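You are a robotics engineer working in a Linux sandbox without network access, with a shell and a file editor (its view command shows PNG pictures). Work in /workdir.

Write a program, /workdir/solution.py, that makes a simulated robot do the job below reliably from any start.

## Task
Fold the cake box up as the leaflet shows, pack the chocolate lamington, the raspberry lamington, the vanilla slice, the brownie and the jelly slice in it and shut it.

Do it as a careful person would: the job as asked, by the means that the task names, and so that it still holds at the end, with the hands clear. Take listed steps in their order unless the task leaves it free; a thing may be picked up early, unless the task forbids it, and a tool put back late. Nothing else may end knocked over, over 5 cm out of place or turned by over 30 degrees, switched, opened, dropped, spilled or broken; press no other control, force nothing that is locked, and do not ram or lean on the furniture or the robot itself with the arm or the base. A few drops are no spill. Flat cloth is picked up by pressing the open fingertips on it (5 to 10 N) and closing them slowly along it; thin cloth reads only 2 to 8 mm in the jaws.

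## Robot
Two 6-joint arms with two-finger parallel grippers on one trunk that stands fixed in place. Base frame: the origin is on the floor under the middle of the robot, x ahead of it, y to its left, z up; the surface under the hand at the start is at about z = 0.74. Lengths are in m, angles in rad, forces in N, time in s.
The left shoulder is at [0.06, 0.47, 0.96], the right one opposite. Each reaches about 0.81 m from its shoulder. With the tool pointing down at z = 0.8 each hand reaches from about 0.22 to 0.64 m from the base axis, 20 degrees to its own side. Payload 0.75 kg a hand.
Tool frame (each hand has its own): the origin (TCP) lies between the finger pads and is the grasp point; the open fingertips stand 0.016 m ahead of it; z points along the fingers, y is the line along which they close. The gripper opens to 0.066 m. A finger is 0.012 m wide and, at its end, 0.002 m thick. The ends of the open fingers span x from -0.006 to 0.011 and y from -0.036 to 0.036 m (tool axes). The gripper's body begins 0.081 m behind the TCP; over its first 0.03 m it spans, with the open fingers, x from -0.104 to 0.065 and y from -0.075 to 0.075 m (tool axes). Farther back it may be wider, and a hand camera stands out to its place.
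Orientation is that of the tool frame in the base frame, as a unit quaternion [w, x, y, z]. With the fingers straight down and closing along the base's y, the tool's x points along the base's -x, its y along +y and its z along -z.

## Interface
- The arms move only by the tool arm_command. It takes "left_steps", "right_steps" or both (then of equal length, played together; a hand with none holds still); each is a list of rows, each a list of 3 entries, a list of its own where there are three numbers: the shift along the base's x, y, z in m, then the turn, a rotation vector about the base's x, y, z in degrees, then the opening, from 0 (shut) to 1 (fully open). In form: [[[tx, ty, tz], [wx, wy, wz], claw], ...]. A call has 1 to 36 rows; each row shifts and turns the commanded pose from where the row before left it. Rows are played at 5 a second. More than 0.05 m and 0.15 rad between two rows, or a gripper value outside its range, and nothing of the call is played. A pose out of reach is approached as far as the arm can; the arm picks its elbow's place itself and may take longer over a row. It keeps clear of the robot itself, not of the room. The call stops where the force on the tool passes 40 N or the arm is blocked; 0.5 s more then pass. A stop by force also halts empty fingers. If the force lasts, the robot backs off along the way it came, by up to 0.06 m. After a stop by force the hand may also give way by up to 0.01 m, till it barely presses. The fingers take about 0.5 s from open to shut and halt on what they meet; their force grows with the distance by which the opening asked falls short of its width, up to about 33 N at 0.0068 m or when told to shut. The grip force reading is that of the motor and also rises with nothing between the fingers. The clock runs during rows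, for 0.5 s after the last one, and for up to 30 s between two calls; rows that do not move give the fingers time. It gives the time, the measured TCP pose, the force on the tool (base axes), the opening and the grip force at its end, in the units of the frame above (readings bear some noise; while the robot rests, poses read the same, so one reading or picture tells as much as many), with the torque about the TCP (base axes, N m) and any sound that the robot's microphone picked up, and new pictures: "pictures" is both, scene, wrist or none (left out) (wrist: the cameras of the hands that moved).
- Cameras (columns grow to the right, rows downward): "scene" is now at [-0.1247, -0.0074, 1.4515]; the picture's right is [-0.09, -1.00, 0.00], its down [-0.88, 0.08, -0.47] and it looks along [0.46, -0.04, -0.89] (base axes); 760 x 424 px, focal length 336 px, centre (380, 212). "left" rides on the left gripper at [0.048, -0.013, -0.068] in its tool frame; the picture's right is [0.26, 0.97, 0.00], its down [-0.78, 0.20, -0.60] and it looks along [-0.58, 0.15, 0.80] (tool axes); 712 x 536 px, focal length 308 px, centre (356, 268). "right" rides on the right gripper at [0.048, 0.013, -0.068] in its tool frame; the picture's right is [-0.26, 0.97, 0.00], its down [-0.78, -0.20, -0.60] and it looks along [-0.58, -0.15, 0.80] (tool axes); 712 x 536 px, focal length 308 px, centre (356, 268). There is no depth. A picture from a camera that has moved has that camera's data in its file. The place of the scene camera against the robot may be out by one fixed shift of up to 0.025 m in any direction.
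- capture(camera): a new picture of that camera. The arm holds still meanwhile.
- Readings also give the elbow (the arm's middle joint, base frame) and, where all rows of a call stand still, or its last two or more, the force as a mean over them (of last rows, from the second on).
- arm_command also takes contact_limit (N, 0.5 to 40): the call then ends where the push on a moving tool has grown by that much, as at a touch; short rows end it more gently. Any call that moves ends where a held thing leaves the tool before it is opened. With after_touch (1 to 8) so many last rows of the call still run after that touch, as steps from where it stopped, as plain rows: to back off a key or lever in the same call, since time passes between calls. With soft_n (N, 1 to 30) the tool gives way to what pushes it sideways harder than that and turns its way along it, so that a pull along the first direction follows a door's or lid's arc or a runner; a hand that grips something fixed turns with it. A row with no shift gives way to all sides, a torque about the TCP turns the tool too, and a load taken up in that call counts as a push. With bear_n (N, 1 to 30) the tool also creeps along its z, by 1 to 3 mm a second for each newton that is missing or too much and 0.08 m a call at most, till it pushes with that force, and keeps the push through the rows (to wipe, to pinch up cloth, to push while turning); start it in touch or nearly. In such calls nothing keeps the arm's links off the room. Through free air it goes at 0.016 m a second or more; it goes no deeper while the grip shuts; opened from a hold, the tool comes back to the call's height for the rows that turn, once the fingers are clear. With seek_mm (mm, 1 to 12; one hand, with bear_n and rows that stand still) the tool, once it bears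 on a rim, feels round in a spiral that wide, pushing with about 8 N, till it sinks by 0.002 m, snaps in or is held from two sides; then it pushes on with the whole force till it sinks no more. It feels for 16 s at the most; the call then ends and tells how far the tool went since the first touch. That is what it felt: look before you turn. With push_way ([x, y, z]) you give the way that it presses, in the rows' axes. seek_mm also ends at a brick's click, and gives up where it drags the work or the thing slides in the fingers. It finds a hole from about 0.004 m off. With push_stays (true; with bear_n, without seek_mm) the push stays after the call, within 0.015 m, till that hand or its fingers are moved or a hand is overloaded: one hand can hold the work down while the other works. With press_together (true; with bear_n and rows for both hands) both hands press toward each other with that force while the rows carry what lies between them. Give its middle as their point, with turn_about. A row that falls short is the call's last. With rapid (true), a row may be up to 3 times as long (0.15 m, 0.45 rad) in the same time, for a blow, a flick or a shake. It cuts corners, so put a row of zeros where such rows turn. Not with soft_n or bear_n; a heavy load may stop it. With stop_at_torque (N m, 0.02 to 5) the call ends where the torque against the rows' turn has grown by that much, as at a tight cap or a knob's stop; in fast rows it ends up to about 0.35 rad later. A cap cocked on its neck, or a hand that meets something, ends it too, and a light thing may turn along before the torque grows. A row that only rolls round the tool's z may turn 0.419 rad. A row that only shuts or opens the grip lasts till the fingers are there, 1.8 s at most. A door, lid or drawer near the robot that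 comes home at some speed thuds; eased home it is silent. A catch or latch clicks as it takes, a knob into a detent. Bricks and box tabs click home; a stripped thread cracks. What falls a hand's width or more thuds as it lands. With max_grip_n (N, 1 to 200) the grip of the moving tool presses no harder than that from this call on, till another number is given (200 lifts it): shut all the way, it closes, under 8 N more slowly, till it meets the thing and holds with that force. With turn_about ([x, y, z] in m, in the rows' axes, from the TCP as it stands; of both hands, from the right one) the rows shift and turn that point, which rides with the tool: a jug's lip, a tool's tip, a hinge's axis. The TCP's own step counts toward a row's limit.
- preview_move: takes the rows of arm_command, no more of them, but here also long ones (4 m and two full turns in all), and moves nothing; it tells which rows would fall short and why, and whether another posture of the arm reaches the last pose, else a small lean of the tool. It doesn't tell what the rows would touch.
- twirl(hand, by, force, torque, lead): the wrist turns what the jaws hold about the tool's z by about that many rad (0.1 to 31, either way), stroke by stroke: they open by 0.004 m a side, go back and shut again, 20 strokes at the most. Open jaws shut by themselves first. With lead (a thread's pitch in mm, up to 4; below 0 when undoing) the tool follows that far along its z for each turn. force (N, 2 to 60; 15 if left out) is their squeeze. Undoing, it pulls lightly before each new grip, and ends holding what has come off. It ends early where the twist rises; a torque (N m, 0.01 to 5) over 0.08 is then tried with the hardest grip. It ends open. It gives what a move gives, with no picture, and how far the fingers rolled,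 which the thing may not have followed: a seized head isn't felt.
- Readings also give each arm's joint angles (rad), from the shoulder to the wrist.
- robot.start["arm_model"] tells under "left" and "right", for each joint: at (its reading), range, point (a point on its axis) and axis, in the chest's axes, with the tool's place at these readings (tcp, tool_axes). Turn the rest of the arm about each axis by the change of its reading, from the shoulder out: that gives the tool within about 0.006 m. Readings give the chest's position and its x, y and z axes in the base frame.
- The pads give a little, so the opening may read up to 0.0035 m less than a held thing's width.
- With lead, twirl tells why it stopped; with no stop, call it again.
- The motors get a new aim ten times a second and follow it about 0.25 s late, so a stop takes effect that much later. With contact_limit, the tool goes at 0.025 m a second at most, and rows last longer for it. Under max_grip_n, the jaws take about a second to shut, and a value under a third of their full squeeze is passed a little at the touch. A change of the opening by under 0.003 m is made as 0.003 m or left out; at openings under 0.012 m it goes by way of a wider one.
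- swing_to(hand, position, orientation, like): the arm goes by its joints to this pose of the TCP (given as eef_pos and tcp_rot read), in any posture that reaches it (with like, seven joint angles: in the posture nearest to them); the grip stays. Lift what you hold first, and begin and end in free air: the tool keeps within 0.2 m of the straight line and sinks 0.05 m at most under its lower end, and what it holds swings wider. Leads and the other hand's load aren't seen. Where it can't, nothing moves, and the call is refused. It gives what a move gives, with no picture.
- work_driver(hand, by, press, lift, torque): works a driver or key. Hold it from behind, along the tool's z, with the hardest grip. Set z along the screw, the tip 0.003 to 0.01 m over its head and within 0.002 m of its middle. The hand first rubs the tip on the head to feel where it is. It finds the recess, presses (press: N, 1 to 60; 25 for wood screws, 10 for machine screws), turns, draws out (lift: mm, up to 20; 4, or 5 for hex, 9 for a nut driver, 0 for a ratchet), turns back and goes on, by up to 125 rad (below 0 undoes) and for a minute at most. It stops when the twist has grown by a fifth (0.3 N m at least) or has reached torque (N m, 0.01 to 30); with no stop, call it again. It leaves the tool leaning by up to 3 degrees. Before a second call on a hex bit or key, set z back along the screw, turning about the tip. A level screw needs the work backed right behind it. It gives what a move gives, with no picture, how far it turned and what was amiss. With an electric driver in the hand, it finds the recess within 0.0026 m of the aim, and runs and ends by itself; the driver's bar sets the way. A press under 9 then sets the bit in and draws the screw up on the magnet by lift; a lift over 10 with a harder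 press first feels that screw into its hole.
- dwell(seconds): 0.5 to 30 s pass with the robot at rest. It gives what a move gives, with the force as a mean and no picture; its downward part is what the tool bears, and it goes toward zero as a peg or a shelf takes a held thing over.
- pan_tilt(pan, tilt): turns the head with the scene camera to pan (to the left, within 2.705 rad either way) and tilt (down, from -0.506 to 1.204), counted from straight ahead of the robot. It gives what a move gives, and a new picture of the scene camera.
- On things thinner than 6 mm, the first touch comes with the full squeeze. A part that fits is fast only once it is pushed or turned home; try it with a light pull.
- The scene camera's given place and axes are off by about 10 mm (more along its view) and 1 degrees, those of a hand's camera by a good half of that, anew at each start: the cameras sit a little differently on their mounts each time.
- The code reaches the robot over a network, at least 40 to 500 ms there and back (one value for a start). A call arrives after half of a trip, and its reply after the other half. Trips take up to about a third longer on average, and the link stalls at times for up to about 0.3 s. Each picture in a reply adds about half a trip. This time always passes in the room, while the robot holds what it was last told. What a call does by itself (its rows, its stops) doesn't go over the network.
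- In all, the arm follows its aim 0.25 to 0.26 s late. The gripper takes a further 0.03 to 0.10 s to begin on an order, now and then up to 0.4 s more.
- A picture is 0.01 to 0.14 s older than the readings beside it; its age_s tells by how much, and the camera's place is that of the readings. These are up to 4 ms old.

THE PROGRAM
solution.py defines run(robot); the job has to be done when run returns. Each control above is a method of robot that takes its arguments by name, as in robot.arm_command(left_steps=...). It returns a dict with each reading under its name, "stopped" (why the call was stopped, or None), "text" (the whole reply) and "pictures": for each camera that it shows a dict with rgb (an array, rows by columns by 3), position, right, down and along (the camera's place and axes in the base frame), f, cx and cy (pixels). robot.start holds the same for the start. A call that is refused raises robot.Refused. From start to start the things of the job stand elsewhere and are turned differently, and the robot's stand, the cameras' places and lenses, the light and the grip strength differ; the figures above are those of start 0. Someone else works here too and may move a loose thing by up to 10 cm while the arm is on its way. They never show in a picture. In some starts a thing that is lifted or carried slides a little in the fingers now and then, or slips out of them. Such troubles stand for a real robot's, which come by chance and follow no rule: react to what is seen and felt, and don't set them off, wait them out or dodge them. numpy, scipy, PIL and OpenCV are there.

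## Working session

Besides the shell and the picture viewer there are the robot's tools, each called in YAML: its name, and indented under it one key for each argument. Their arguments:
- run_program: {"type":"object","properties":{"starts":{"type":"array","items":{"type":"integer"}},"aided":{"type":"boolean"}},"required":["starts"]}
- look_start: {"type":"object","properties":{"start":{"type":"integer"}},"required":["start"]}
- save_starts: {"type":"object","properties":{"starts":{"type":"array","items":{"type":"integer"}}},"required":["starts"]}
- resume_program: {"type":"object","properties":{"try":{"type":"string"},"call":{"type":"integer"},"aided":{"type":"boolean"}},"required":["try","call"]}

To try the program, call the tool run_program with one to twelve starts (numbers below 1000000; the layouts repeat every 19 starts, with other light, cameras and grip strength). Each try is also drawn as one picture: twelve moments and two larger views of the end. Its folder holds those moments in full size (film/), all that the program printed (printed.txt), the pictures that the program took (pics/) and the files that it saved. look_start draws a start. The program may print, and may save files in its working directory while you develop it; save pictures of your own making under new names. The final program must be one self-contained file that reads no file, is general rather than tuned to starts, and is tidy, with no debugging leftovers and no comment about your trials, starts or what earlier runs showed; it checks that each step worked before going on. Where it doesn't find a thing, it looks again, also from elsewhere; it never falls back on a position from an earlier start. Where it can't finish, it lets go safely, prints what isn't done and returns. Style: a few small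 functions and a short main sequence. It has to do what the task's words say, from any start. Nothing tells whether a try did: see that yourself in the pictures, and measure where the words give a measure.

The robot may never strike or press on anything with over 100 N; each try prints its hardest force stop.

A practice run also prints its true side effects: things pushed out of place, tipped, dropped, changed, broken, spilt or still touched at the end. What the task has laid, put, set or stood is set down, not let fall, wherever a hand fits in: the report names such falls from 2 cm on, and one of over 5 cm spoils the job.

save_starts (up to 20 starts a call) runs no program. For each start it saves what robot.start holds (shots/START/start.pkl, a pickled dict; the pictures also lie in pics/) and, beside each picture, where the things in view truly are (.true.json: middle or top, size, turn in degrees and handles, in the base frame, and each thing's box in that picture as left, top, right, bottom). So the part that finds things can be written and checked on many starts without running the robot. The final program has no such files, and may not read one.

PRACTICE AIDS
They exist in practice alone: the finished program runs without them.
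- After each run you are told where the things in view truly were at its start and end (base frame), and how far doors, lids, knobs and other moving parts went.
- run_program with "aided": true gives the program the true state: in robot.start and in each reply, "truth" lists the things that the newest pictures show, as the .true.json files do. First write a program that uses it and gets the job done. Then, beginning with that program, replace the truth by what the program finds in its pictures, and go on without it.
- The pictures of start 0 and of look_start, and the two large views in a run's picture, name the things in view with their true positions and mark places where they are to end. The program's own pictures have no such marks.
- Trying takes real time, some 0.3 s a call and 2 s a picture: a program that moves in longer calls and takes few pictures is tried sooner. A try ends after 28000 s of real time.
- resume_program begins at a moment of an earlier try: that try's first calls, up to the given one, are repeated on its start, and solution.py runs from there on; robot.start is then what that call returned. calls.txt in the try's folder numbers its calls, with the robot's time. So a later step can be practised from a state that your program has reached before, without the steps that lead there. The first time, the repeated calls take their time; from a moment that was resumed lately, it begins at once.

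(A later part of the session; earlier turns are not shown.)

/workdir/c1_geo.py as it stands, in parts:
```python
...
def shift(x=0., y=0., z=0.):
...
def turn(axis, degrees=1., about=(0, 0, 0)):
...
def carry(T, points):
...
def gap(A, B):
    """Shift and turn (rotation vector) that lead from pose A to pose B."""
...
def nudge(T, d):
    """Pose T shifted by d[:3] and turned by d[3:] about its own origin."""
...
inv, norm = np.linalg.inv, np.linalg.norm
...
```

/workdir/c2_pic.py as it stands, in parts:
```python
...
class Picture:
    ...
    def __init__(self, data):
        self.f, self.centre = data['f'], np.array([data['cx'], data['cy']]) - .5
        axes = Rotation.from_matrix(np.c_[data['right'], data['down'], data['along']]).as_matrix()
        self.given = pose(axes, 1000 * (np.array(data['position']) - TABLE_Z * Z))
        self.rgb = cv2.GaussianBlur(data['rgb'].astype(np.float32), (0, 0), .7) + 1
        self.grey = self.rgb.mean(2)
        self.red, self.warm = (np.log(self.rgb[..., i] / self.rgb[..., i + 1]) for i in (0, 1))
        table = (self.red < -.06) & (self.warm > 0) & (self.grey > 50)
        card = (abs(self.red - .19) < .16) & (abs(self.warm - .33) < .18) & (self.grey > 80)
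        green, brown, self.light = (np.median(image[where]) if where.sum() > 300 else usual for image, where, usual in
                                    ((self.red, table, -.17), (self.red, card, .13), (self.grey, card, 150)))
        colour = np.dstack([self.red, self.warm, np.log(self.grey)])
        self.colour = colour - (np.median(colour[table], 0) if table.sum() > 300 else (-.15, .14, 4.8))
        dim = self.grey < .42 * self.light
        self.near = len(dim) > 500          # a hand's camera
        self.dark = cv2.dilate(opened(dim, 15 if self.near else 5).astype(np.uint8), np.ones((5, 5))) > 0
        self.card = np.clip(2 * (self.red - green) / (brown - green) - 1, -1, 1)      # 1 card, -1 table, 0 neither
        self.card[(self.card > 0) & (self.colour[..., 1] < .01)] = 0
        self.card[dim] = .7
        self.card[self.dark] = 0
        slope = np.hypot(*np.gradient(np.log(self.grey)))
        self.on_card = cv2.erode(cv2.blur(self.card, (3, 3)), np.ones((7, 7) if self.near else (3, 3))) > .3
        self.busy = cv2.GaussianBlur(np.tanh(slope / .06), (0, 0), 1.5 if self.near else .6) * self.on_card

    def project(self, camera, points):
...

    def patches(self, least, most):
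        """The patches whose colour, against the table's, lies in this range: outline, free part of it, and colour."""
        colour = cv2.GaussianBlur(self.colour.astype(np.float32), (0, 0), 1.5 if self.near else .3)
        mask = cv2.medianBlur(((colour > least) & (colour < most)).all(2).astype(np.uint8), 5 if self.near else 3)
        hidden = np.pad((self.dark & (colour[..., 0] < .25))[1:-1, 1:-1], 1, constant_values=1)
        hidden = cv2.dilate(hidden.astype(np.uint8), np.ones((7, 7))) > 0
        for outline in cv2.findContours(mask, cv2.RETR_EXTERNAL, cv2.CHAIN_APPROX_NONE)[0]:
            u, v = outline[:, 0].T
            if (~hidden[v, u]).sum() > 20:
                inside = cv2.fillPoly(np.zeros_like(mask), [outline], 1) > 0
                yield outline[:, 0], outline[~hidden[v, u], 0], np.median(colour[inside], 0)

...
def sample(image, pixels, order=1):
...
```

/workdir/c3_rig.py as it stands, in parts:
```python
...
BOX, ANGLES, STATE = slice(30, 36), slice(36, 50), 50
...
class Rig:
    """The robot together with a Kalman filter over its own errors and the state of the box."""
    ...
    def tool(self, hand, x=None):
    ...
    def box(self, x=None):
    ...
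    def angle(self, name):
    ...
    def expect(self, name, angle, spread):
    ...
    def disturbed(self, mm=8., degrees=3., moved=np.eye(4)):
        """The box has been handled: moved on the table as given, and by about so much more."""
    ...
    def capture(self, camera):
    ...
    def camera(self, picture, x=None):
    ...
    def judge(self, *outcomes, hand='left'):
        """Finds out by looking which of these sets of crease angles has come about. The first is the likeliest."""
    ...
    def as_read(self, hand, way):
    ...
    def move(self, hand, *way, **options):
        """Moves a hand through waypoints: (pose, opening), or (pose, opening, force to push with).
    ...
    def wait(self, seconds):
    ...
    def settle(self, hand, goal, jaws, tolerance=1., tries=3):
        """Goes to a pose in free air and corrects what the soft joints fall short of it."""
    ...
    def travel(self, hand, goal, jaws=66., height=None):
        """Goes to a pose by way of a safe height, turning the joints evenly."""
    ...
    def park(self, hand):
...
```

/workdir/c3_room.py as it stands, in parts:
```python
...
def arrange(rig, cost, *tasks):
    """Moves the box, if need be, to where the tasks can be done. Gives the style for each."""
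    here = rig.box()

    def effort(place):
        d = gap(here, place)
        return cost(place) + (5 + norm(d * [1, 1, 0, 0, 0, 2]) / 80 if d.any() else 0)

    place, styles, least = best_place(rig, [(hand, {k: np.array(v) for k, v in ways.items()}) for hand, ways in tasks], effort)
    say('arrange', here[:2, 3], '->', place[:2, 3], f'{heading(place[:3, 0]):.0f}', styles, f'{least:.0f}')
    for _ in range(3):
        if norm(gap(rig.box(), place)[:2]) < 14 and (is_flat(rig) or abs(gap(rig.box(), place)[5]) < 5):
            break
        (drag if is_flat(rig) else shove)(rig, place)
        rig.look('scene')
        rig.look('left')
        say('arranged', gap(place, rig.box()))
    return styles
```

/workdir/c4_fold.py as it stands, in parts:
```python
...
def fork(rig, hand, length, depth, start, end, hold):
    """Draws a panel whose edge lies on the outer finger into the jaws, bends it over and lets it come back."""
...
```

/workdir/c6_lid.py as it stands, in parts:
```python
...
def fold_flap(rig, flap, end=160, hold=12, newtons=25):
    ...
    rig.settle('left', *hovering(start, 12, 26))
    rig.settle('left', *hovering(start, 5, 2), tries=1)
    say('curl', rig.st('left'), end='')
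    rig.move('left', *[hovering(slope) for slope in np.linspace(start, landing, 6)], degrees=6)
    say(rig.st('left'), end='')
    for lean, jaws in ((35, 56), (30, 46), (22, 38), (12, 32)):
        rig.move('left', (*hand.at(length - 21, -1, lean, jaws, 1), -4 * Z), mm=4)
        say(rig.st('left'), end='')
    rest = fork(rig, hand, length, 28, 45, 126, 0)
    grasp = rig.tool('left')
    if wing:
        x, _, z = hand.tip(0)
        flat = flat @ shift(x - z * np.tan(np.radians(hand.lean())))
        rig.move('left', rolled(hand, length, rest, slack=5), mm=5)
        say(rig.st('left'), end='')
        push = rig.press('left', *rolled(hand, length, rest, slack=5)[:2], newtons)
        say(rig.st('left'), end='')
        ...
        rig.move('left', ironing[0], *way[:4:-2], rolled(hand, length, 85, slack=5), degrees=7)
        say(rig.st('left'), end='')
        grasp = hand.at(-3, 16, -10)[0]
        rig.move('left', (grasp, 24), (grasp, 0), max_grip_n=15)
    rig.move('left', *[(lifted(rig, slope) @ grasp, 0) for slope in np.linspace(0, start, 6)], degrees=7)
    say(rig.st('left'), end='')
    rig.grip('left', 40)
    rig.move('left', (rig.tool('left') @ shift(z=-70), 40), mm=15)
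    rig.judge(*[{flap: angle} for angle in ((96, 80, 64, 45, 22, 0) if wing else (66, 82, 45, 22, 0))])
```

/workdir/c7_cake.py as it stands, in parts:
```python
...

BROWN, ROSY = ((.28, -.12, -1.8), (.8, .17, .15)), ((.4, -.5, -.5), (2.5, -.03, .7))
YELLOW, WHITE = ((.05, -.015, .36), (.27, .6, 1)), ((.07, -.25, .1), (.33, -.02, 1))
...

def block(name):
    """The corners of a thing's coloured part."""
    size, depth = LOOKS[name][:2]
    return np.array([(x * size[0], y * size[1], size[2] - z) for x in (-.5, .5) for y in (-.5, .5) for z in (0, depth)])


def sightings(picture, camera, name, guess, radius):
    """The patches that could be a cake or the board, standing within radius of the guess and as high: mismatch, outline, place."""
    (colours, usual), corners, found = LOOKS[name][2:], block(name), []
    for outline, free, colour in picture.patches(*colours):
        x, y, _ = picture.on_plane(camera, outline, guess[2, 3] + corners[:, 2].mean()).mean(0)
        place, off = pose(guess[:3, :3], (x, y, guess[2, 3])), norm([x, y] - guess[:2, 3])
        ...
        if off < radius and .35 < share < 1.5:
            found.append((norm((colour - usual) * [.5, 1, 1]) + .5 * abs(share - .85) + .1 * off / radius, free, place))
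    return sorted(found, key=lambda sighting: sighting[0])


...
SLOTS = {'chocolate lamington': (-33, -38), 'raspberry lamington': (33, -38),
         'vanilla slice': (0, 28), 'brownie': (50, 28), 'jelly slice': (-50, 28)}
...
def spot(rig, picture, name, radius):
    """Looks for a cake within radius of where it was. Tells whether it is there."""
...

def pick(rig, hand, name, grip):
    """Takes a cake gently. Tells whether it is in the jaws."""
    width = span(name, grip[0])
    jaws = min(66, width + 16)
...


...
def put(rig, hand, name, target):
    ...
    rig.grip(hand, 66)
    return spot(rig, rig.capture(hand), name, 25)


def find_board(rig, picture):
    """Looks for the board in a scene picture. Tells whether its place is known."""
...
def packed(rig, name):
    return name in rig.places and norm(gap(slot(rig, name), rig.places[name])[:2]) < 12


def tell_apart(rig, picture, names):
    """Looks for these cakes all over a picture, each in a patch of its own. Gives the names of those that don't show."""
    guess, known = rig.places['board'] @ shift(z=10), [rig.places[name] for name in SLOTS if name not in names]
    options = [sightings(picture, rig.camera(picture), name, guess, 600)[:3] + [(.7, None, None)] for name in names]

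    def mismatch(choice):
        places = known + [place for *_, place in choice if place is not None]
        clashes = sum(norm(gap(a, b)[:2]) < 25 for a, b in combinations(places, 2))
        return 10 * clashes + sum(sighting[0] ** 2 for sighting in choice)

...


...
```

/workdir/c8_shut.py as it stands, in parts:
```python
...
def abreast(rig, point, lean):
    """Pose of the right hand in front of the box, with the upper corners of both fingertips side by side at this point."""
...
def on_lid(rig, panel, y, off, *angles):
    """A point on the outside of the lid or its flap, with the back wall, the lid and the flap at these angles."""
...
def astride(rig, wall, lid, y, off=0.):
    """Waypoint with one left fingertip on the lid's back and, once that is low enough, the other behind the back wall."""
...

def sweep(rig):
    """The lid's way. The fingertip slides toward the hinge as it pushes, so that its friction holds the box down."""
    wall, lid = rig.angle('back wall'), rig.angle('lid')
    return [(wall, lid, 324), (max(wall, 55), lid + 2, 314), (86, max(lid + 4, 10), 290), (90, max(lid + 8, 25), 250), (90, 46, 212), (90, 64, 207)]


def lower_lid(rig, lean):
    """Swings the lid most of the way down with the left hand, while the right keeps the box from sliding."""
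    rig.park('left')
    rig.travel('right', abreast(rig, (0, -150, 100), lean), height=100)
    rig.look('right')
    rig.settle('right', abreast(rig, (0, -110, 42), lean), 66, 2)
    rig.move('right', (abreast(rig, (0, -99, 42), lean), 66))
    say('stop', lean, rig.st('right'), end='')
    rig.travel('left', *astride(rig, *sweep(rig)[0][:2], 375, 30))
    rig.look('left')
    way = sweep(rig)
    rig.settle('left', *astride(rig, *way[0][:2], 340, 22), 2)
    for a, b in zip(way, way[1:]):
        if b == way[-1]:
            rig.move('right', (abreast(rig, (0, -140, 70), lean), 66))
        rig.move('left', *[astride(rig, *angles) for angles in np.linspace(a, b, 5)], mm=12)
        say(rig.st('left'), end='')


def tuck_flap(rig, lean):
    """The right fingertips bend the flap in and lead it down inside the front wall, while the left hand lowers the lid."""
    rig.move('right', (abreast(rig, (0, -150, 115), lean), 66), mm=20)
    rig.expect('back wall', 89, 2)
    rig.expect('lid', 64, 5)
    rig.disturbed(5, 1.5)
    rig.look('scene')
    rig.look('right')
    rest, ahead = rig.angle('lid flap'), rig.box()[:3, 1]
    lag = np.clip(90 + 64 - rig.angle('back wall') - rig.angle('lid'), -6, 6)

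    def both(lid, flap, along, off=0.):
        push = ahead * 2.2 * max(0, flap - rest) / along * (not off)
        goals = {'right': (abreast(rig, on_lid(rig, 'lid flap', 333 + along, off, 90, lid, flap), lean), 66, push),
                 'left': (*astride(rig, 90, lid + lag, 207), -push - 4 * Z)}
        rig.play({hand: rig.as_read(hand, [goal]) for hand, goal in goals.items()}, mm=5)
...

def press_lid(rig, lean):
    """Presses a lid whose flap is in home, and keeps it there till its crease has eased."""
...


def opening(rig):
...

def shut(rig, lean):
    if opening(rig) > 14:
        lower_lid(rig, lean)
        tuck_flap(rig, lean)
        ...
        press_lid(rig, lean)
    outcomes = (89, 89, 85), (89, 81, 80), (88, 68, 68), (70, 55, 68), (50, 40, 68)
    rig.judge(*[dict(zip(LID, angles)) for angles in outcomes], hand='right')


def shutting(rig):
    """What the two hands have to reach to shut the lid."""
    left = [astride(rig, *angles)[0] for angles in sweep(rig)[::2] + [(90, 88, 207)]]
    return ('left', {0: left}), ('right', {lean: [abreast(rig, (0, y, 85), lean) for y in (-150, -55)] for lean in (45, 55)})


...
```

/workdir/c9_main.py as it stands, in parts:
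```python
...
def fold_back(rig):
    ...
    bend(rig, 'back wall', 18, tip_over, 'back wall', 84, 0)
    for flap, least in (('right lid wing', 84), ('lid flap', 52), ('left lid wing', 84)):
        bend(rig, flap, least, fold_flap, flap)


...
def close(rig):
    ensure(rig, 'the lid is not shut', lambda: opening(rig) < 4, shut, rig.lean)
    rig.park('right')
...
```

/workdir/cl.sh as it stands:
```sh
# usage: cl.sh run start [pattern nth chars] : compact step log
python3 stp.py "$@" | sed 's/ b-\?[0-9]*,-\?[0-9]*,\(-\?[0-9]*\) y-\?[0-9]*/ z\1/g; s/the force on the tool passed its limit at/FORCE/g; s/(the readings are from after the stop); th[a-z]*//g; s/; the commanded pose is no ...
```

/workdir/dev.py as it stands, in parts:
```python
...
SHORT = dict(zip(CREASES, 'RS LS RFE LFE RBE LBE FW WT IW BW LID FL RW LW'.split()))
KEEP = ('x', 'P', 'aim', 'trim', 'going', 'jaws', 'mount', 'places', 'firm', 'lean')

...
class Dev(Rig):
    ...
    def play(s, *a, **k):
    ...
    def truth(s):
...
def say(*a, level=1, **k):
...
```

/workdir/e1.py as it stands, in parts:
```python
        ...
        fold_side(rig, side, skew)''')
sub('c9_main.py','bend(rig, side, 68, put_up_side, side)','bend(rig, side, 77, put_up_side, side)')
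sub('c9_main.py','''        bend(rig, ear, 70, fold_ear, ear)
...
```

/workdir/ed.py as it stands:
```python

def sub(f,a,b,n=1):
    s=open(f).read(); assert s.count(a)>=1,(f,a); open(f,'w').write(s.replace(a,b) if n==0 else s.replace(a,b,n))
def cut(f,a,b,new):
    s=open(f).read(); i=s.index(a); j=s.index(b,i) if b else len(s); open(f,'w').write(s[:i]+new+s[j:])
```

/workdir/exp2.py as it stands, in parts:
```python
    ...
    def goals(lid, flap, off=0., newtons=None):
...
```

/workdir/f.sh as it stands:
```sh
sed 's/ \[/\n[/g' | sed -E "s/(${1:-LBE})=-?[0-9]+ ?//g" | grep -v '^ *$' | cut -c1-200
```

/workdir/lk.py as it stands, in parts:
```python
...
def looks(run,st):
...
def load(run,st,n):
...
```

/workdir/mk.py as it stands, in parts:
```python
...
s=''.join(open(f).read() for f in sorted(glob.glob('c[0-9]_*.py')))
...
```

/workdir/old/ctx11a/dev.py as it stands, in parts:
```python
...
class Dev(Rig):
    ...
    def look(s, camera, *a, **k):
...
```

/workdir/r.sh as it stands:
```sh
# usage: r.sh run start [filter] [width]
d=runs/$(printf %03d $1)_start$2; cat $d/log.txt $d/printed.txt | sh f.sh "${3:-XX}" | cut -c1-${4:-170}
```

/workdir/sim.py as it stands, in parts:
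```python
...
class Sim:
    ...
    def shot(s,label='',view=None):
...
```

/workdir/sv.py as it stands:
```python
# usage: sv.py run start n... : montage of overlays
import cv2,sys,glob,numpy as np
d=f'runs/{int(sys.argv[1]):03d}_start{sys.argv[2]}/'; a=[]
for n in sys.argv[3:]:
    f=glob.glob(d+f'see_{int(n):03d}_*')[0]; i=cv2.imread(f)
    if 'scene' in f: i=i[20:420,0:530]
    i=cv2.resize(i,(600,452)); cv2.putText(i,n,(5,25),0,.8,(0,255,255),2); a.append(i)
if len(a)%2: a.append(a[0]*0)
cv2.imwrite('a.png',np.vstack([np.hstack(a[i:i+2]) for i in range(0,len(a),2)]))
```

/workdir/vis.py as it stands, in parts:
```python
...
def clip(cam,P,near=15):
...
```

```bash
cd /workdir; cat > e2.py <<'EOF'
from ed import *
cut('c7_cake.py','BROWN, ROSY','def block','''def brown(red, warm, light):
    return (abs(red - .54) < .26) & (warm > -.12) & (light < .15) & (red - 2 * warm - .3 * light > .18)


def rosy(red, warm, light):
    return (red > .4) & (warm < -.03) & (light > -.5) | (red > .9)


def yellow(red, warm, light):
    return (red > .05) & (warm > -.015) & (light > .15) & (light - 2 * red - warm > -.25)


def white(red, warm, light):
    return (abs(red - .2) < .13) & (abs(warm + .135) < .115) & (light > .1)


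# thing: size, depth of its coloured part, test for its colour (against the table's), and its usual colour
LOOKS = {
    'chocolate lamington': ((44, 44, 28), 25, brown, (.41, .04, -.2)),
    'raspberry lamington': ((44, 44, 28), 25, rosy, (.58, -.26, .3)),
    'vanilla slice': ((36, 54, 27), 2, yellow, (.19, .06, .55)),
    'brownie': ((36, 54, 24), 24, brown, (.42, .04, -.62)),
    'jelly slice': ((36, 54, 26), 4, rosy, (1.1, -.2, -.1)),
    'board': ((150, 270, 10), 5, white, (.17, -.09, .45)),
}


''')
sub('c7_cake.py','''    (colours, usual), corners, found = LOOKS[name][2:], block(name), []
    for outline, free, colour in picture.patches(*colours):
''','''    (test, usual), corners, found = LOOKS[name][2:], block(name), []
    for outline, free, colour in picture.patches(test):
''')
sub('c7_cake.py','norm((colour - usual) *','norm((colour / max(1, colour[0] / 1.1) - usual) *')
cut('c2_pic.py','    def patches','        hidden = np.pad','''    def patches(self, test):
        """The patches whose colour passes this test: outline, free part of it, and colour."""
        colour = cv2.GaussianBlur(self.colour.astype(np.float32), (0, 0), 1.5 if self.near else .3)
        mask = cv2.medianBlur(test(*colour.T).T.astype(np.uint8), 5 if self.near else 3)
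''')
sub('c7_cake.py','''def pick(rig''','''def shows(rig, picture, name):
    """Whether a cake's colour shows where its top is taken to be."""
    (width, length, height), _, test, _ = LOOKS[name]
    top = [(x * width, y * length, height) for x, y in product(np.linspace(-.4, .4, 9), repeat=2)]
    uv = picture.project(rig.camera(picture), carry(rig.places[name], top))[0]
    return test(*[sample(cv2.blur(plane, (5, 5)), uv) for plane in cv2.split(picture.colour)]).mean() > .5


def pick(rig''')
sub('c7_cake.py','''    return spot(rig, rig.capture(hand), name, 25)''','''    picture = rig.capture(hand)
    return shows(rig, picture, name) or spot(rig, picture, name, 30)''')
sub('c7_cake.py','[:2]) < 12\n','[:2]) < 14\n')
cut('c7_cake.py','def tell_apart','    def mismatch','''def tell_apart(rig, picture, names):
    """Looks for these cakes about the board and the box, each in a patch of its own. Gives the names of those that don't show."""
    guess, known = rig.places['board'] @ shift(z=10), [rig.places[name] for name in SLOTS if name not in names]
    between = np.linspace(guess[:2, 3], rig.box()[:2, 3])
    options = [[s for s in sightings(picture, rig.camera(picture), name, guess, 700)
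                if norm(between - s[2][:2, 3], axis=1).min() < 220][:3] + [(.6, None, None)] for name in names]

''')
EOF
python3 e2.py; python3 mk.py; cat > v9.py <<'EOF'
exec(open('lk.py').read())
import re
np.set_printoptions(precision=1)
# scene pictures of all saved starts
import os
worst=[]
for n in sorted(map(int,os.listdir('shots'))):
    S,p,T=shot(n,'scene')
    class R: start=S
    rig=Rig(R); b=T['cake box']; rig.x[BOX][[0,1,5]]=(*(1000*np.array(b['centre'][:2])),b['yaw'])
    if not find_board(rig,p): print(n,'no board'); continue
    miss=tell_apart(rig,p,list(SLOTS)); E=np.array([rig.places[k][:2,3]-1000*np.array(T[k]['centre'][:2]) for k in SLOTS if k not in miss]); E-=np.median(E,0)
    ms=[sightings(p,rig.camera(p),k,rig.places[k],20)[0][0] for k in SLOTS if k not in miss]
    print(n,miss,'%.0f %.2f'%(norm(E,axis=1).max(),max(ms)),end=' | ')
print()
for run,st in ((60,1),(60,10),(60,15)):
    log=open(f'runs/{run:03d}_start{st}/log.txt').read()
    steps=[(int(n),nm) for nm,n in re.findall(r"STEP pack \('(.*?)',\) (\d+)",log)]; end=int((re.findall(r'STEP shut.* (\d+)',log) or [9999])[0])
    for l in looks(run,st)[1]:
        n=l['n']
        if n<=steps[0][0] or n>end or l['camera']=='scene' or glob.glob(f'runs/{run:03d}_start{st}/see_{n:03d}*'): continue
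        name=[nm for k,nm in steps if k<n][-1]; rig,p,a,b=load(run,st,n); sh=shows(rig,p,name); inbox=rig.places[name][2,3]<5
        ok=spot(rig,p,name,40); t=1000*np.array(rig.T[name]['centre'][:2]); e=rig.places[name][:2,3]-t-(rig.box()[:2,3]-b[:2])*inbox
        print(st,n,name[:3],'B'*int(inbox),int(sh),int(ok),e.round(),end=' | ')
EOF
python3 v9.py
```

```text
0 [] 2 0.35 | 1 [] 3 0.32 | 2 [] 5 0.14 | 3 [] 3 0.20 | 4 [] 5 0.19 | 5 [] 5 0.38 | 6 [] 2 0.28 | 7 [] 3 0.25 | 8 [] 3 0.17 | 9 [] 2 0.18 | 10 [] 4 0.34 | 11 [] 6 0.26 | 12 [] 3 0.15 | 13 [] 3 0.46 | 14 [] 4 0.20 | 15 [] 3 0.28 | 16 [] 2 0.13 | 17 [] 4 0.18 | 18 [] 2 0.38 | 
1 692 cho  1 1 [-3.  5.] | 1 695 cho  1 1 [-2.  5.] | 1 717 cho B 1 1 [ 1. -1.] | 1 723 ras  1 1 [-2.  8.] | 1 726 ras  1 1 [-1.  7.] | 1 732 ras  1 1 [-2.  5.] | 1 736 ras  1 1 [-1.  5.] | 1 758 ras B 1 1 [-1. -0.] | 1 765 van  1 1 [-10.  -1.] | 1 770 van  1 1 [-10.  -1.] | 1 791 van B 1 1 [ 0. -3.] | 1 794 van B 1 1 [ 0. -2.] | 1 799 van B 1 1 [ 2. -6.] | 1 806 bro  1 1 [-2.  5.] | 1 811 bro  1 1 [-3.  4.] | 1 831 bro  1 1 [-5.  2.] | 1 837 bro  1 1 [-8.  1.] | 1 842 bro  1 1 [-9.  1.] | 1 863 bro B 1 1 [ 6. -5.] | 1 869 jel  1 1 [-7. -2.] | 1 874 jel  1 1 [-8. -2.] | 1 895 jel B 1 1 [-6. -1.] | 1 899 jel B 1 1 [-6. -1.] | 10 509 cho  1 1 [ 2. -2.] | 10 514 cho  1 1 [ 3. -2.] | 10 537 cho B 1 1 [-0. -2.] | 10 545 cho B 0 0 [379.  77.] | 10 552 cho B 0 0 [424.  78.] | 10 556 cho B 0 0 [428. -81.] | 10 559 cho B 0 0 [428. -81.] | 15 505 cho  1 1 [-1. -3.] | 15 509 cho  1 1 [-2. -4.] | 15 528 cho B 1 1 [7. 4.] | 15 533 ras  1 1 [-1. -7.] | 15 538 ras  1 1 [-1. -9.] | 15 561 ras B 1 1 [5. 3.] | 15 565 van  1 1 [ 1. -7.] | 15 569 van  1 1 [ 0. -8.] | 15 588 van B 1 1 [2. 1.] | 15 593 bro  1 1 [ -3. -11.] | 15 598 bro  1 1 [ -2. -12.] | 15 618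 bro B 1 0 [ 3. -4.] | 15 623 jel  1 1 [-3. -5.] | 15 628 jel  1 1 [-4. -5.] | 15 650 jel B 1 1 [-5.  1.] | 
```

```bash
cd /workdir; sh cl.sh 60 15 shut 0,2 | cut -c1-3500; ls runs/060_start15 | grep see_ | tail -22 | tr '\n' ' '; sh r.sh 58 $(ls -d runs/058* | sed 's/.*start//') XX 3000 | tail -12 | sed 's/ b-\?[0-9]*,-\?[0-9]*,\(-\?[0-9]*\) y-\?[0-9]*//g'
```

```text
shut (55,) 650 ¦ <653 r0.98 b-3,3 y1 LW=100~105>stop 55 [656](-0,-101,38 w66 g0 F-3,-5,3 z-1) <658 l0.58 b-3,4 y1 LW=100~105>ASTRAY ¦ <661 s0.98 b3,4 y0 LW=100~105> <663 l0.95 b4,4 y0 LW=100~104> ¦
shut (55,) 676 ¦ <679 r0.98 b2,4 y0 LW=100~104>stop 55 [682](-0,-102,37 w66 g0 F-3,-4,2 z-1) <684 l0.76 b2,4 y0 LW=100~104> [687](1,254,154 w66 g0 F0,0,-4 z-1 LID=3) [688](-1,118,169 w66 g0 F-5,2,1 z-1 LID=8) [689](1,90,121 w66 g0 F-1,2,2 z-1 RBE=90 LBE=90 BW=90 LID=21) [690](1,83,78 w66 g0 F1,0,5 z-1 LID=42) [692](1,76,60 w66 g0 F-4,1,4 z-1 LID=60) <694 s0.99 b4,5 y0 RBE=90~85 LBE=90~86 LW=100~104> <695 r0.94 b3,5 y0 RBE=90~85 LBE=90~86 BW=90~87 LW=100~104> [ -0.0 -8.0 6.0 0.0 -1.0 1.0 696](-0,-109,128 w66 g0 F-3,-5,1 z-1 LID=71) [ -0.0 -8.0 6.0 -1.0 1.0 2.0 697](1,-100,112 w66 g0 F-2,-4,3 z-1 LID=72) [ 2.0 -4.0 6.0 0.0 -1.0 0.0 698](-0,-92,106 w66 g0 F-3,-5,2 z-1) [ 6.0 1.0 4.0 3.0 -2.0 -0.0 699](-3,-85,102 w66 g0 F-2,-4,2 z-1) [ 5.0 1.0 3.0 1.0 -1.0 -2.0 700](-1,-81,99 w66 g0 F-2,-8,3 z-1 BW=87 LID=76 FL=72) [ 3.0 -0.0 2.0 -1.0 1.0 -0.0 701](1,-81,93 w66 g0 F-3,-8,5 z0 LID=79) [ -1.0 -2.0 -0.0 -3.0 -1.0 -3.0 702](3,-80,87 w66 g0 F-1,-8,4 z0 LID=81) [ -3.0 -1.0 -1.0 -4.0 -1.0 -2.0 703](4,-82,78 w66 g0 F2,-4,5 z0 LID=83 FL=68) [ -1.0 -1.0 -0.0 -2.0 -0.0 -4.0 704](2,-84,72 w66 g0 F1,-5,7 z0 FL=61) [ -1.0 -2.0 1.0 -3.0 -4.0 -7.0 705](2,-83,69 w66 g0 F1,-9,11 z0 LID=86 FL=56) [ -2.0 -1.0 -2.0 -3.0 -3.0 -7.0 706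](2,-85,66 w66 g0 F1,-8,13 z1 FL=52) [ -1.0 2.0 -3.0 4.0 6.0 10.0 707](-3,-109,50 w66 g0 F2,3,-6 z-1 BW=90 LID=82 FL=60)let [708](-1,-174,118 w66 g0 F3,5,-5 z-1) [709](3,60,54 w60 g0 F-6,5,4 z-1) [711](11,160,171 w66 g0 F5,-1,-2 z-1 RBE=87 LBE=87 BW=53 LID=53 FL=57)judge 77:91,88,85 129:93,86,79 109:98,81,78 425:58,46,65 435:54,51,64 ¦ <713 s0.97 r0.94 b2,5 y1 RBE=87~85 LBE=87~86 BW=53~54 LID=53~51 FL=57~64 RW=101~99 LW=100~103> ¦
see_638_right.jpg see_653_right.jpg see_658_left.jpg see_661_scene.jpg see_663_left.jpg see_666_right.jpg see_671_left.jpg see_674_scene.jpg see_676_left.jpg see_679_right.jpg see_684_left.jpg see_694_scene.jpg see_695_right.jpg see_712_scene.jpg see_713_right.jpg see_716_right.jpg see_721_left.jpg see_731_scene.jpg see_734_scene.jpg see_736_scene.jpg see_738_scene.jpg see_740_scene.jpg [ 1.0 4.0 -2.0 3.0 -3.0 -2.0 584](-3,-83,70 w66 g0 F-0,-2,3 RS=88 LS=90 RFE=90 LFE=90 RBE=90 LBE=90 FW=90 WT=79 IW=100 BW=88 LID=76 FL=114 RW=91 LW=100)
[ 1.0 3.0 -2.0 1.0 -3.0 -3.0 585](-1,-85,65 w66 g0 F0,-1,2 RS=88 LS=90 RFE=90 LFE=90 RBE=89 LBE=89 FW=90 WT=79 IW=100 BW=87 LID=81 FL=109 RW=91 LW=100)
[ 0.0 3.0 -2.0 3.0 -3.0 -2.0 586](-3,-87,62 w66 g0 F2,2,-0 RS=88 LS=90 RFE=90 LFE=90 RBE=89 LBE=89 FW=90 WT=79 IW=100 BW=87 LID=82 FL=106 RW=91 LW=100)
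[ -9.0 -14.0 1.0 -13.0 15.0 10.0 587](13,-117,50 w66 g0 F4,6,-5 RS=88 LS=90 RFE=90 LFE=90 RBE=89 LBE=89 FW=90 WT=79 IW=100 BW=87 LID=83 FL=92 RW=91 LW=100)let 
[588](9,-115,115 w66 g0 F0,0,-4 RS=88 LS=90 RFE=90 LFE=90 RBE=89 LBE=89 FW=90 WT=79 IW=100 BW=87 LID=83 FL=92 RW=91 LW=100)
[589](6,74,47 w62 g0 F-3,4,4 RS=88 LS=90 RFE=90 LFE=90 RBE=93 LBE=90 FW=90 WT=79 IW=100 BW=90 LID=89 FL=91 RW=91 LW=100)
[590](7,-72,77 w66 g0 F1,0,3 RS=88 LS=90 RFE=90 LFE=90 RBE=93 LBE=90 FW=90 WT=79 IW=100 BW=90 LID=89 FL=91 RW=91 LW=100)
[591](4,-76,53 w66 g0 F-4,-6,22 RS=88 LS=90 RFE=90 LFE=90 RBE=90 LBE=90 FW=90 WT=79 IW=100 BW=88 LID=94 FL=86 RW=91 LW=100)
[594](5,-73,63 w66 g0 F1,0,-4 RS=88 LS=90 RFE=90 LFE=90 RBE=90 LBE=90 FW=90 WT=79 IW=100 BW=88 LID=94 FL=86 RW=91 LW=100)
[595](8,-158,124 w66 g0 F5,6,-3 RS=88 LS=90 RFE=90 LFE=90 RBE=90 LBE=90 FW=90 WT=79 IW=100 BW=88 LID=94 FL=86 RW=91 LW=100)RS=90 LS=90 RFE=90 LFE=90 RBE=90 LBE=90 FW=90 WT=79 IW=100 BW=88 
RS=90 LS=90 RFE=90 LFE=90 RBE=90 LBE=90 FW=90 WT=79 IW=100 BW=88 LID=94 FL=86 RW=91 LW=100
real 249 calls 602cat: runs/058_start10/log.txt: No such file or directory
```

```bash
cd /workdir; python3 sv.py 60 15 694 695 712 713
```

```text
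(no output)
```

View /workdir/a.png

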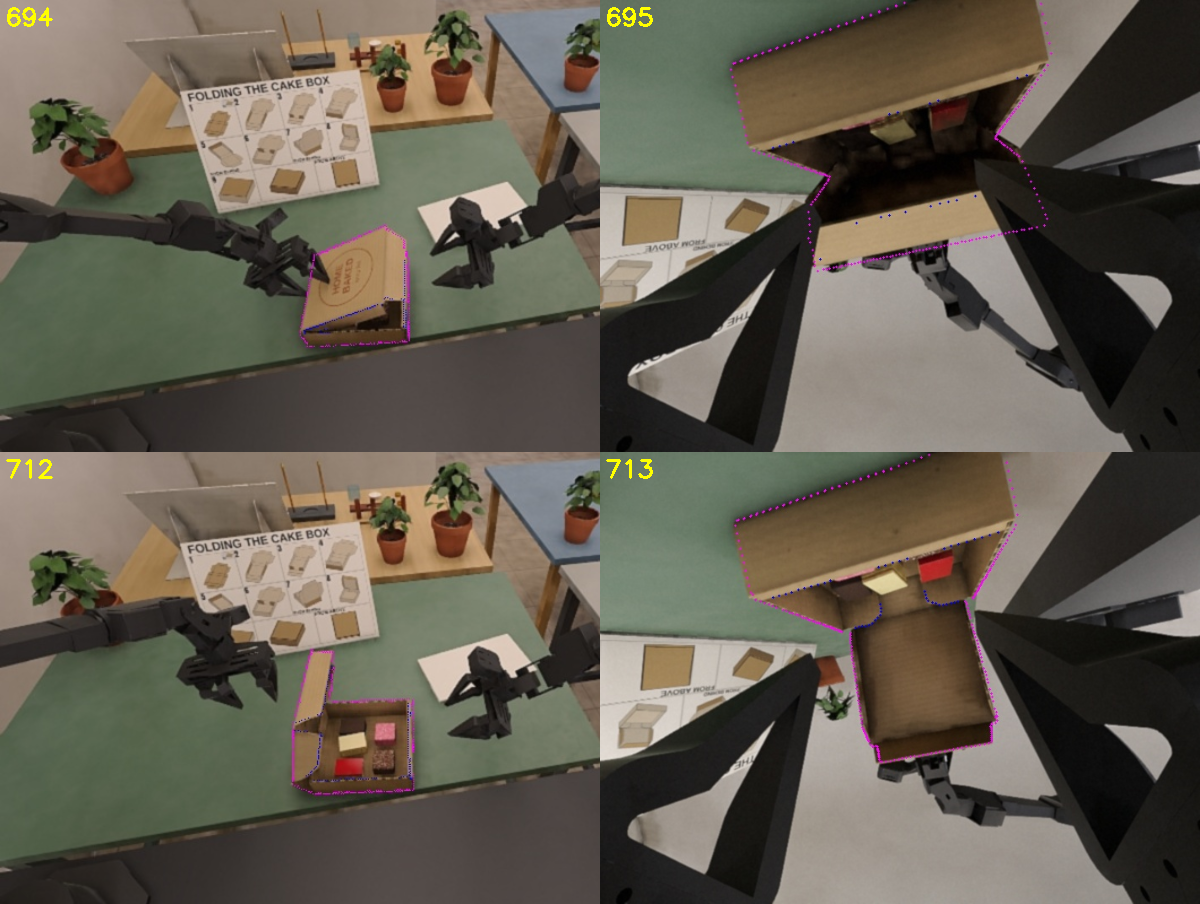

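```bash
cd /workdir; cat > e2.py <<'EOF'
from ed import *
sub('c2_pic.py','''        self.card[dim] = .7
''','''        self.card -= .5 * self.near * ((self.colour[..., 1] < .01) & (self.colour[..., 0] < .3) & (self.grey > 100) & (self.card > -.5))
        self.card[dim] = .7
''')
cut('c8_shut.py','def sweep','def press_lid','''def sweep(rig):
    """The left fingertip's way, for astride. It slides toward the hinge as it pushes, so that its friction holds the box down.

    A lid that has sprung open again is pushed next to its crease, which would otherwise give way before the back wall.
    """
    wall, lid = rig.angle('back wall'), rig.angle('lid')
    if lid > 25:
        return [(wall, lid, 200, 45), (wall, lid, 167, 15), (wall, lid, 165, 0), (90, min(lid + 6, 60), 165, 0), (90, 64, 207, 0)]
    return [(wall, lid, 375, 30), (wall, lid, 340, 22), (wall, lid, 324, 0), (max(wall, 55), lid + 2, 314, 0),
            (86, max(lid + 4, 10), 290, 0), (90, max(lid + 8, 25), 250, 0), (90, 46, 212, 0), (90, 64, 207, 0)]


def lower_lid(rig, lean):
    """Swings the lid most of the way down with the left hand, while the right keeps the box from sliding."""
    rig.park('left')
    rig.travel('right', abreast(rig, (0, -150, 100), lean), height=100)
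    rig.disturbed(6, 1.5)
    rig.look('scene')
    rig.look('right')
    rig.settle('right', abreast(rig, (0, -110, 42), lean), 66, 2)
    rig.move('right', (abreast(rig, (0, -99, 42), lean), 66))
    say('stop', lean, rig.st('right'), end='')
    above, *way = sweep(rig)
    rig.travel('left', *astride(rig, *above))
    rig.settle('left', *astride(rig, *way[0]), 2)
    for a, b in zip(way, way[1:]):
        if b == way[-1]:
            rig.move('right', (abreast(rig, (0, -140, 70), lean), 66))
        rig.move('left', *[astride(rig, *state) for state in np.linspace(a, b, 5)], mm=12)
        say(rig.st('left'), end='')


def follow(rig, **goals):
    """Moves the hands to a waypoint each, and makes up half of what they fall short on the next move."""
    rig.play({hand: rig.as_read(hand, [goal]) for hand, goal in goals.items()}, mm=5)
    for hand, goal in goals.items():
        error = gap(rig.tool(hand), goal[0])[:3]
        rig.trim[hand][:3] += .5 * error
        say(hand[0], *error.round().astype(int), end=' ')
    say(rig.st(max(goals))[1:], end=' ')


def poise_lid(rig, lean, lid=66):
    """Holds the lid at this angle, as seen from the front. Gives by how much it lags behind the left fingertip."""
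    rig.move('right', (abreast(rig, (0, -150, 115), lean), 66), mm=20)
    lag = 0.
    for _ in range(3):
        for _ in range(3):
            follow(rig, left=(*astride(rig, 90, lid + lag, 207), -4 * Z))
        rig.expect('back wall', 89.5, 1)
        rig.expect('lid', lid, 5)
        rig.expect('lid flap', rig.angle('lid flap'), 8)
        rig.disturbed(4, 1)
        rig.look('scene')
        rig.look('right')
        error = 90 + lid - rig.angle('back wall') - rig.angle('lid')
        lag = np.clip(lag + error, -10, 10)
        say(f'lag {lag:.1f}', end=' ')
        if abs(error) < 2:
            break
    return lag


def tuck_flap(rig, lean, lag):
    """The right fingertips bend the flap in and lead it down inside the front wall, while the left hand lowers the lid.

    Tells whether it is seen to be inside.
    """
    rest, ahead = rig.angle('lid flap'), rig.box()[:3, 1]
    for lid, flap, along, off in ((66, rest, 27, 25), (66, rest, 27, 8), (66, rest + 4, 27, 0), (66, 84, 27, 0), (67, 97, 27, 0),
                                  (68, 104, 27, 0), (71, 105, 27, 0), (74, 105, 26, 0), (77, 103, 24, 0), (80, 100, 21, 0),
                                  (82, 97, 17, 0), (82, 92, 17, 10))[:2 if FAIL.pop() else 99]:
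        push = ahead * 2.2 * max(0, flap - rest) / along * (not off)
        follow(rig, left=(*astride(rig, 90, lid + lag, 207), -push - 4 * Z),
               right=(abreast(rig, on_lid(rig, 'lid flap', 333 + along, off, 90, lid, flap), lean), 66, push))
    rig.move('right', (abreast(rig, (0, -115, 80), lean), 66), (abreast(rig, (0, -150, 115), lean), 66))
    follow(rig, left=(*astride(rig, 90, 82 + lag, 207), -4 * Z))
    rig.expect('back wall', 89, 1)
    rig.judge(*[{'lid': 83, 'lid flap': flap} for flap in (92, 56, 40)], hand='right')
    return rig.angle('lid flap') > 76


def swing_shut(rig, lean):
    """Lowers the lid, tucks its flap in, and holds it down till its crease has eased."""
    lower_lid(rig, lean)
    ahead = rig.box()[:3, 1]
    for _ in range(4):
        lag = poise_lid(rig, lean)
        if tuck_flap(rig, lean, lag):
            for lid in (87, 90, 90):
                follow(rig, left=(*astride(rig, 90, lid + lag, 207), -5 * Z - 2 * ahead))
            rig.wait(30)
            break
    rig.move('left', *[(nudge(rig.tool('left'), np.r_[back * ahead + up * Z, 0, 0, 0]), 66) for back, up in ((20, 40), (110, 110))])
    say(rig.st('left'), end='')


''')
cut('c8_shut.py','def shut(rig','    outcomes =','''def shut(rig, lean):
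    (swing_shut if opening(rig) > 14 else press_lid)(rig, lean)
''')
sub('c8_shut.py','(70, 55, 68), (50, 40, 68)','(70, 55, 62), (53, 53, 60), (40, 30, 60)')
sub('c8_shut.py','for angles in sweep(rig)[::2] + [(90, 88, 207)]]','for angles in sweep(rig)[2::2] + [(90, 88, 207)]]')
sub('c6_lid.py','rest = fork(rig, hand, length, 28, 45, 126, 0)','rest = fork(rig, hand, length, 28, 45, 126 if wing else 113, 0)')
sub('c6_lid.py','else (66, 82, 45, 22, 0))','else (57, 72, 40, 20, 0))')
sub('c9_main.py',"('lid flap', 52)","('lid flap', 44)")
sub('c9_main.py',"opening(rig) < 4","opening(rig) < 3")
EOF
python3 e2.py; cat > exp.py <<'EOF'


def cakes(rig):
    b = rig.truth()[0]; B = inv(shift(*b[:3]) @ turn(Z, b[3]))
    for n in SLOTS:
        t = rig.spy.T.get(n)
        if t: say('\n   ', n[:5], carry(B, 1000 * (np.array(t['centre']) - [0, 0, .74])), round(t['yaw'] - b[3]), 'est err', rig.places[n][:2, 3] - 1000 * np.array(t['centre'][:2]), end='')
    say()

FAIL = [0] * 20 + [1]
def trial(rig):
    close(rig); print('DONE')
EOF
sed -i "s/KEEP = ('x',/KEEP = ('clicked', 'x',/" dev.py; python3 mk.py 60 15 650
```

```text
runs/060_start15
```

resume_program:
  try: "060_start15"
  call: 650
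  aided: true

```text
start 15: the program ran to its end; ended at 1337 s after 70 calls; force stops 2, the hardest at 40 N; side effects: none; picture: runs/063_start15/film.png
truly, at the start (base frame, m): cake box middle [0.375, 0.157, 0.741], turned 17.0 degrees; chocolate lamington middle [0.523, -0.331, 0.764], turned 12.0 degrees; cake box inside top [0.375, 0.159, 0.743], turned 17.0 degrees; raspberry lamington middle [0.599, -0.315, 0.764], turned 12.0 degrees; vanilla slice middle [0.506, -0.247, 0.763], turned 12.0 degrees; brownie middle [0.581, -0.231, 0.762], turned 12.0 degrees; jelly slice middle [0.51, -0.155, 0.763], turned 12.0 degrees; cake box left front ear middle [0.299, 0.005, 0.741], turned to -0.0 degrees (shut 90.0, open 0.0); cake box left side middle [0.262, 0.122, 0.741], turned to 0.0 degrees (shut 90.0, open 0.0); cake board middle [0.543, -0.24, 0.745], turned 12.0 degrees; cake box front wall middle [0.412, 0.039, 0.741], turned to -0.0 degrees (shut 90.0, open 0.0); cake box wall top middle [0.421, 0.011, 0.741], turned to -0.0 degrees (shut 90.0, open 0.0); cake box inner wall middle [0.43, -0.017, 0.741], turned to -0.0 degrees (shut 90.0, open 0.0); cake box left back ear middle [0.226, 0.239, 0.741], turned to 0.0 degrees (shut 90.0, open 0.0); cake box back wall middle [0.338, 0.275, 0.741], turned to -0.0 degrees (shut 90.0, open 0.0); cake box right front ear middle [0.524, 0.075, 0.741], turned to -0.0 degrees (shut 90.0, open 0.0)
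truly, at the end (base frame, m): cake box middle [0.334, 0.052, 0.741], turned -7.0 degrees; chocolate lamington middle [0.292, 0.017, 0.757], turned -7.0 degrees; cake box inside top [0.334, 0.054, 0.743], turned -7.0 degrees; vanilla slice middle [0.345, 0.078, 0.756], turned 3.0 degrees; cake board middle [0.543, -0.24, 0.745], turned 12.0 degrees
truly, parts that move: cake box left front ear turns from 90 (shut) to 0 (open) degrees: -0 at the start, -19.7 to 133 on the way, 89.6 at the end; cake box left side turns from 90 (shut) to 0 (open) degrees: 0 at the start, 0 to 143.1 on the way, 89.2 at the end; cake box front wall turns from 90 (shut) to 0 (open) degrees: -0 at the start, -0 to 91.9 on the way, 89.6 at the end; cake box wall top turns from 90 (shut) to 0 (open) degrees: -0 at the start, -0 to 96.5 on the way, 78.5 at the end; cake box inner wall turns from 90 (shut) to 0 (open) degrees: -0 at the start, -0 to 108.7 on the way, 100.6 at the end; cake box left back ear turns from 90 (shut) to 0 (open) degrees: 0 at the start, -19.3 to 145.7 on the way, 89.6 at the end; cake box back wall turns from 90 (shut) to 0 (open) degrees: -0 at the start, -3 to 90.5 on the way, 89.8 at the end; cake box right front ear turns from 90 (shut) to 0 (open) degrees: -0 at the start, -18.1 to 131.8 on the way, 89.6 at the end
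05:41:18
DONE
RS=89 LS=89 RFE=90 LFE=90 RBE=90 LBE=90 FW=90 WT=78 IW=101 BW=90 LID=90 FL=90 RW=101 LW=100 real 252 cpu 6 calls 720
```

```bash
cd /workdir; sh cl.sh 63 15 shut | sed 's/ w66 g0//g'
```

```text
shut (55,) 650 ¦ <653 s0.99 b3,5 y0 LW=100~105> <654 r0.98 b2,5 y0 LW=100~105>stop 55 [657](-1,-101,37 F-2,-4,4 z-1 RS=89 LS=88 RFE=90 LFE=90 RBE=85 LBE=86 FW=90 WT=78 IW=101 BW=20 FL=65 RW=101 LW=100) [661](1,343,58 F4,6,-2 z-1) [662](1,254,154 F0,1,-4 z-1 LID=3) [663](-0,118,169 F-5,3,1 z-1 LID=8) [664](3,87,123 F1,2,3 z-1 BW=90 LID=22) [665](1,82,77 F1,-0,5 z-1 RBE=90 LBE=90 LID=44) [667](0,75,59 F-3,2,4 z-1 LID=63)l 0 -6 7 [669](-1,78,52 F-2,1,5 z-1 LID=70) l 1 -7 8 [670](-2,79,51 F-4,2,2 z-1) l 1 -7 8 [671](-2,79,51 F-1,1,0 z-1) <672 s0.99 b2,3 y1 RBE=90~85 LBE=90~86 FL=65~57 LW=100~105> <673 r0.96 b2,4 y1 RBE=90~85 FL=65~58 LW=100~105>lag -5.5 l 4 -1 2 [674](-4,75,62 F-0,1,-4 z-1 LID=60) l 2 -1 0 [675](-2,75,63 F-4,3,2 z-1) l 2 0 0 [676](-2,74,63 F-6,3,2 z-1) <677 s0.98 b2,5 y1 RBE=90~85 FL=65~51 LW=100~105> <678 r0.97 b2,4 y1 RBE=90~85 FL=65~53 LW=100~105>lag -0.1 l 0 -1 -1 [679](0,73,60 F-6,4,2 z-1 LID=64) l 0 -1 0 [680](0,73,60 F-4,4,2 z-1) l -1 0 0 [681](1,73,60 F-5,4,2 z-1) <682 s0.98 b4,4 y0 RBE=90~85 FL=65~55 LW=100~105> <683 r0.96 b2,4 y0 RBE=90~85 FL=65~56 LW=100~105>lag 0.3 l -2 1 0 r -1 -2 -2 [684](1,-108,136 F-4,-4,2 z-1 LID=66) l -2 1 0 r -1 -1 3 [685](1,-101,117 F-3,-5,3 z-1) l -2 2 -3 [687](3,68,55 w63 g0 F-5,4,3 z-1 LID=78) judge 175:93,106 245:81,59 172:82,51 ¦ <689 s0.99 r0.97 b3,5 y1 RBE=90~85 LBE=90~87 BW=90~88 LID=78~81 FL=65~59 RW=101~100 LW=100~104>l -1 2 0 [691](1,71,59 F1,-0,2 z-1 LID=67) l 0 1 1 [692](0,71,59 F3,-1,2 z-1) l 0 1 1 [693](0,71,59 F2,-1,2 z-1) <694 s0.99 b4,5 y1 RBE=90~85 FL=65~59 LW=100~105> <695 r0.97 b3,3 y1 RBE=90~85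 FL=65~60>lag -1.7 l 1 0 2 r 0 -1 1 [696](-1,-110,130 F-2,-5,1 z-1 BW=88) l 1 -1 2 r -1 1 1 [697](1,-102,116 F-2,-4,3 z-1) l 1 -1 2 r 2 -1 0 [698](-2,-94,109 F-2,-5,2 z-1) l 3 0 2 r 1 -1 -2 [699](-1,-87,105 F-3,-5,2 z-1 FL=76) l 4 2 1 r 1 -1 -1 [700](-1,-82,98 F-2,-6,4 z-1 FL=93) l 4 3 -1 r 3 -3 0 [701](-3,-79,93 F-3,-6,2 z-1 FL=105) l 5 3 -1 r 2 -4 -2 [702](-2,-79,86 F-2,-4,3 z-1 LID=71 FL=109) l 3 4 -2 r 0 -4 -4 [703](-1,-80,80 F1,1,3 z-1) l 2 5 -4 r 2 -1 -1 [704](-2,-86,69 F1,1,4 z-1 LID=72 FL=103) l 2 4 -4 r 0 -1 -1 [705](-1,-87,63 F-1,-3,3 z-1 LID=76 FL=101) l 1 4 -3 r -1 -3 -5 [706](1,-86,65 F1,-0,-2 z-1 LID=78 FL=103) l -12 -12 0 r -5 8 7 [707](6,-108,54 F4,4,-5 z-1 BW=87 LID=81 FL=92) l -10 -8 0 [709](9,80,53 w63 g0 F3,-1,-1 z-1) judge 342:83,91 246:84,69 200:84,49 ¦ <711 s0.99 r0.97 b3,5 y-0 RBE=89~85 LBE=89~87 BW=88~85 LID=80~83 FL=93~91 RW=101~99 LW=100~102>l -2 1 -1 [712](2,69,51 w63 g0 F-4,5,4 z-1 BW=90 FL=96) l -2 1 -1 [713](2,69,50 w63 g0 F-3,5,4 z-1 LID=85) l -1 2 0 [714](1,68,49 w63 g0 F4,1,4 z-1 LID=86 FL=93) [716](0,173,162 F6,-3,-2 z-1 LID=90 FL=90)judge 352:88,92,87 335:88,91,76 249:97,82,74 158:87,76,76 194:86,57,58 97:44,33,59 ¦ <718 s0.99 r0.99 b2,5 y1 RBE=90~85 LBE=90~87 BW=90~88 LID=90~92 FL=90~87 RW=101~99 LW=100~102>
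```

```bash
cd /workdir; ls runs | tail -3; cat > e2.py <<'EOF'
from ed import *
sub('c8_shut.py','[:2 if FAIL.pop() else 99]','')
sub('exp.py','FAIL = [0] * 20 + [1]\n','')
EOF
python3 e2.py; grep -n FAIL c*.py exp.py; python3 mk.py 60 15 713; mkdir -p old/ctx13b; cp c[0-9]_*.py dev.py exp.py old/ctx13b/
```

```text
061_start18
062_start18
063_start15
runs/060_start15
```

resume_program:
  try: "060_start15"
  call: 713
  aided: true

```text
start 15: the program ran to its end; ended at 1477 s after 55 calls; force stops 0; side effects: none; picture: runs/064_start15/film.png
truly, at the start (base frame, m): cake box middle [0.375, 0.157, 0.741], turned 17.0 degrees; chocolate lamington middle [0.523, -0.331, 0.764], turned 12.0 degrees; cake box inside top [0.375, 0.159, 0.743], turned 17.0 degrees; raspberry lamington middle [0.599, -0.315, 0.764], turned 12.0 degrees; vanilla slice middle [0.506, -0.247, 0.763], turned 12.0 degrees; brownie middle [0.581, -0.231, 0.762], turned 12.0 degrees; jelly slice middle [0.51, -0.155, 0.763], turned 12.0 degrees; cake box left front ear middle [0.299, 0.005, 0.741], turned to -0.0 degrees (shut 90.0, open 0.0); cake box left side middle [0.262, 0.122, 0.741], turned to 0.0 degrees (shut 90.0, open 0.0); cake board middle [0.543, -0.24, 0.745], turned 12.0 degrees; cake box front wall middle [0.412, 0.039, 0.741], turned to -0.0 degrees (shut 90.0, open 0.0); cake box wall top middle [0.421, 0.011, 0.741], turned to -0.0 degrees (shut 90.0, open 0.0); cake box inner wall middle [0.43, -0.017, 0.741], turned to -0.0 degrees (shut 90.0, open 0.0); cake box left back ear middle [0.226, 0.239, 0.741], turned to 0.0 degrees (shut 90.0, open 0.0); cake box back wall middle [0.338, 0.275, 0.741], turned to -0.0 degrees (shut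 90.0, open 0.0); cake box right front ear middle [0.524, 0.075, 0.741], turned to -0.0 degrees (shut 90.0, open 0.0)
truly, at the end (base frame, m): cake board middle [0.543, -0.24, 0.745], turned 12.0 degrees
truly, parts that move: cake box left front ear turns from 90 (shut) to 0 (open) degrees: -0 at the start, -0 to 90.8 on the way, 89.6 at the end; cake box left side turns from 90 (shut) to 0 (open) degrees: 0 at the start, 0 to 89.1 on the way, 89.1 at the end; cake box front wall turns from 90 (shut) to 0 (open) degrees: -0 at the start, -0 to 90.5 on the way, 89.6 at the end; cake box wall top turns from 90 (shut) to 0 (open) degrees: -0 at the start, -0 to 78.8 on the way, 78.8 at the end; cake box inner wall turns from 90 (shut) to 0 (open) degrees: -0 at the start, -0 to 100.6 on the way, 100.3 at the end; cake box left back ear turns from 90 (shut) to 0 (open) degrees: 0 at the start, 0 to 91.1 on the way, 89.4 at the end; cake box back wall turns from 90 (shut) to 0 (open) degrees: -0 at the start, -0 to 90.5 on the way, 90.2 at the end; cake box right front ear turns from 90 (shut) to 0 (open) degrees: -0 at the start, -0 to 89.7 on the way, 89.6 at the end
07:28:44
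DONE
RS=89 LS=89 RFE=90 LFE=90 RBE=89 LBE=89 FW=90 WT=79 IW=100 BW=90 LID=87 FL=93 RW=101 LW=100 real 204 cpu 4 calls 768
```

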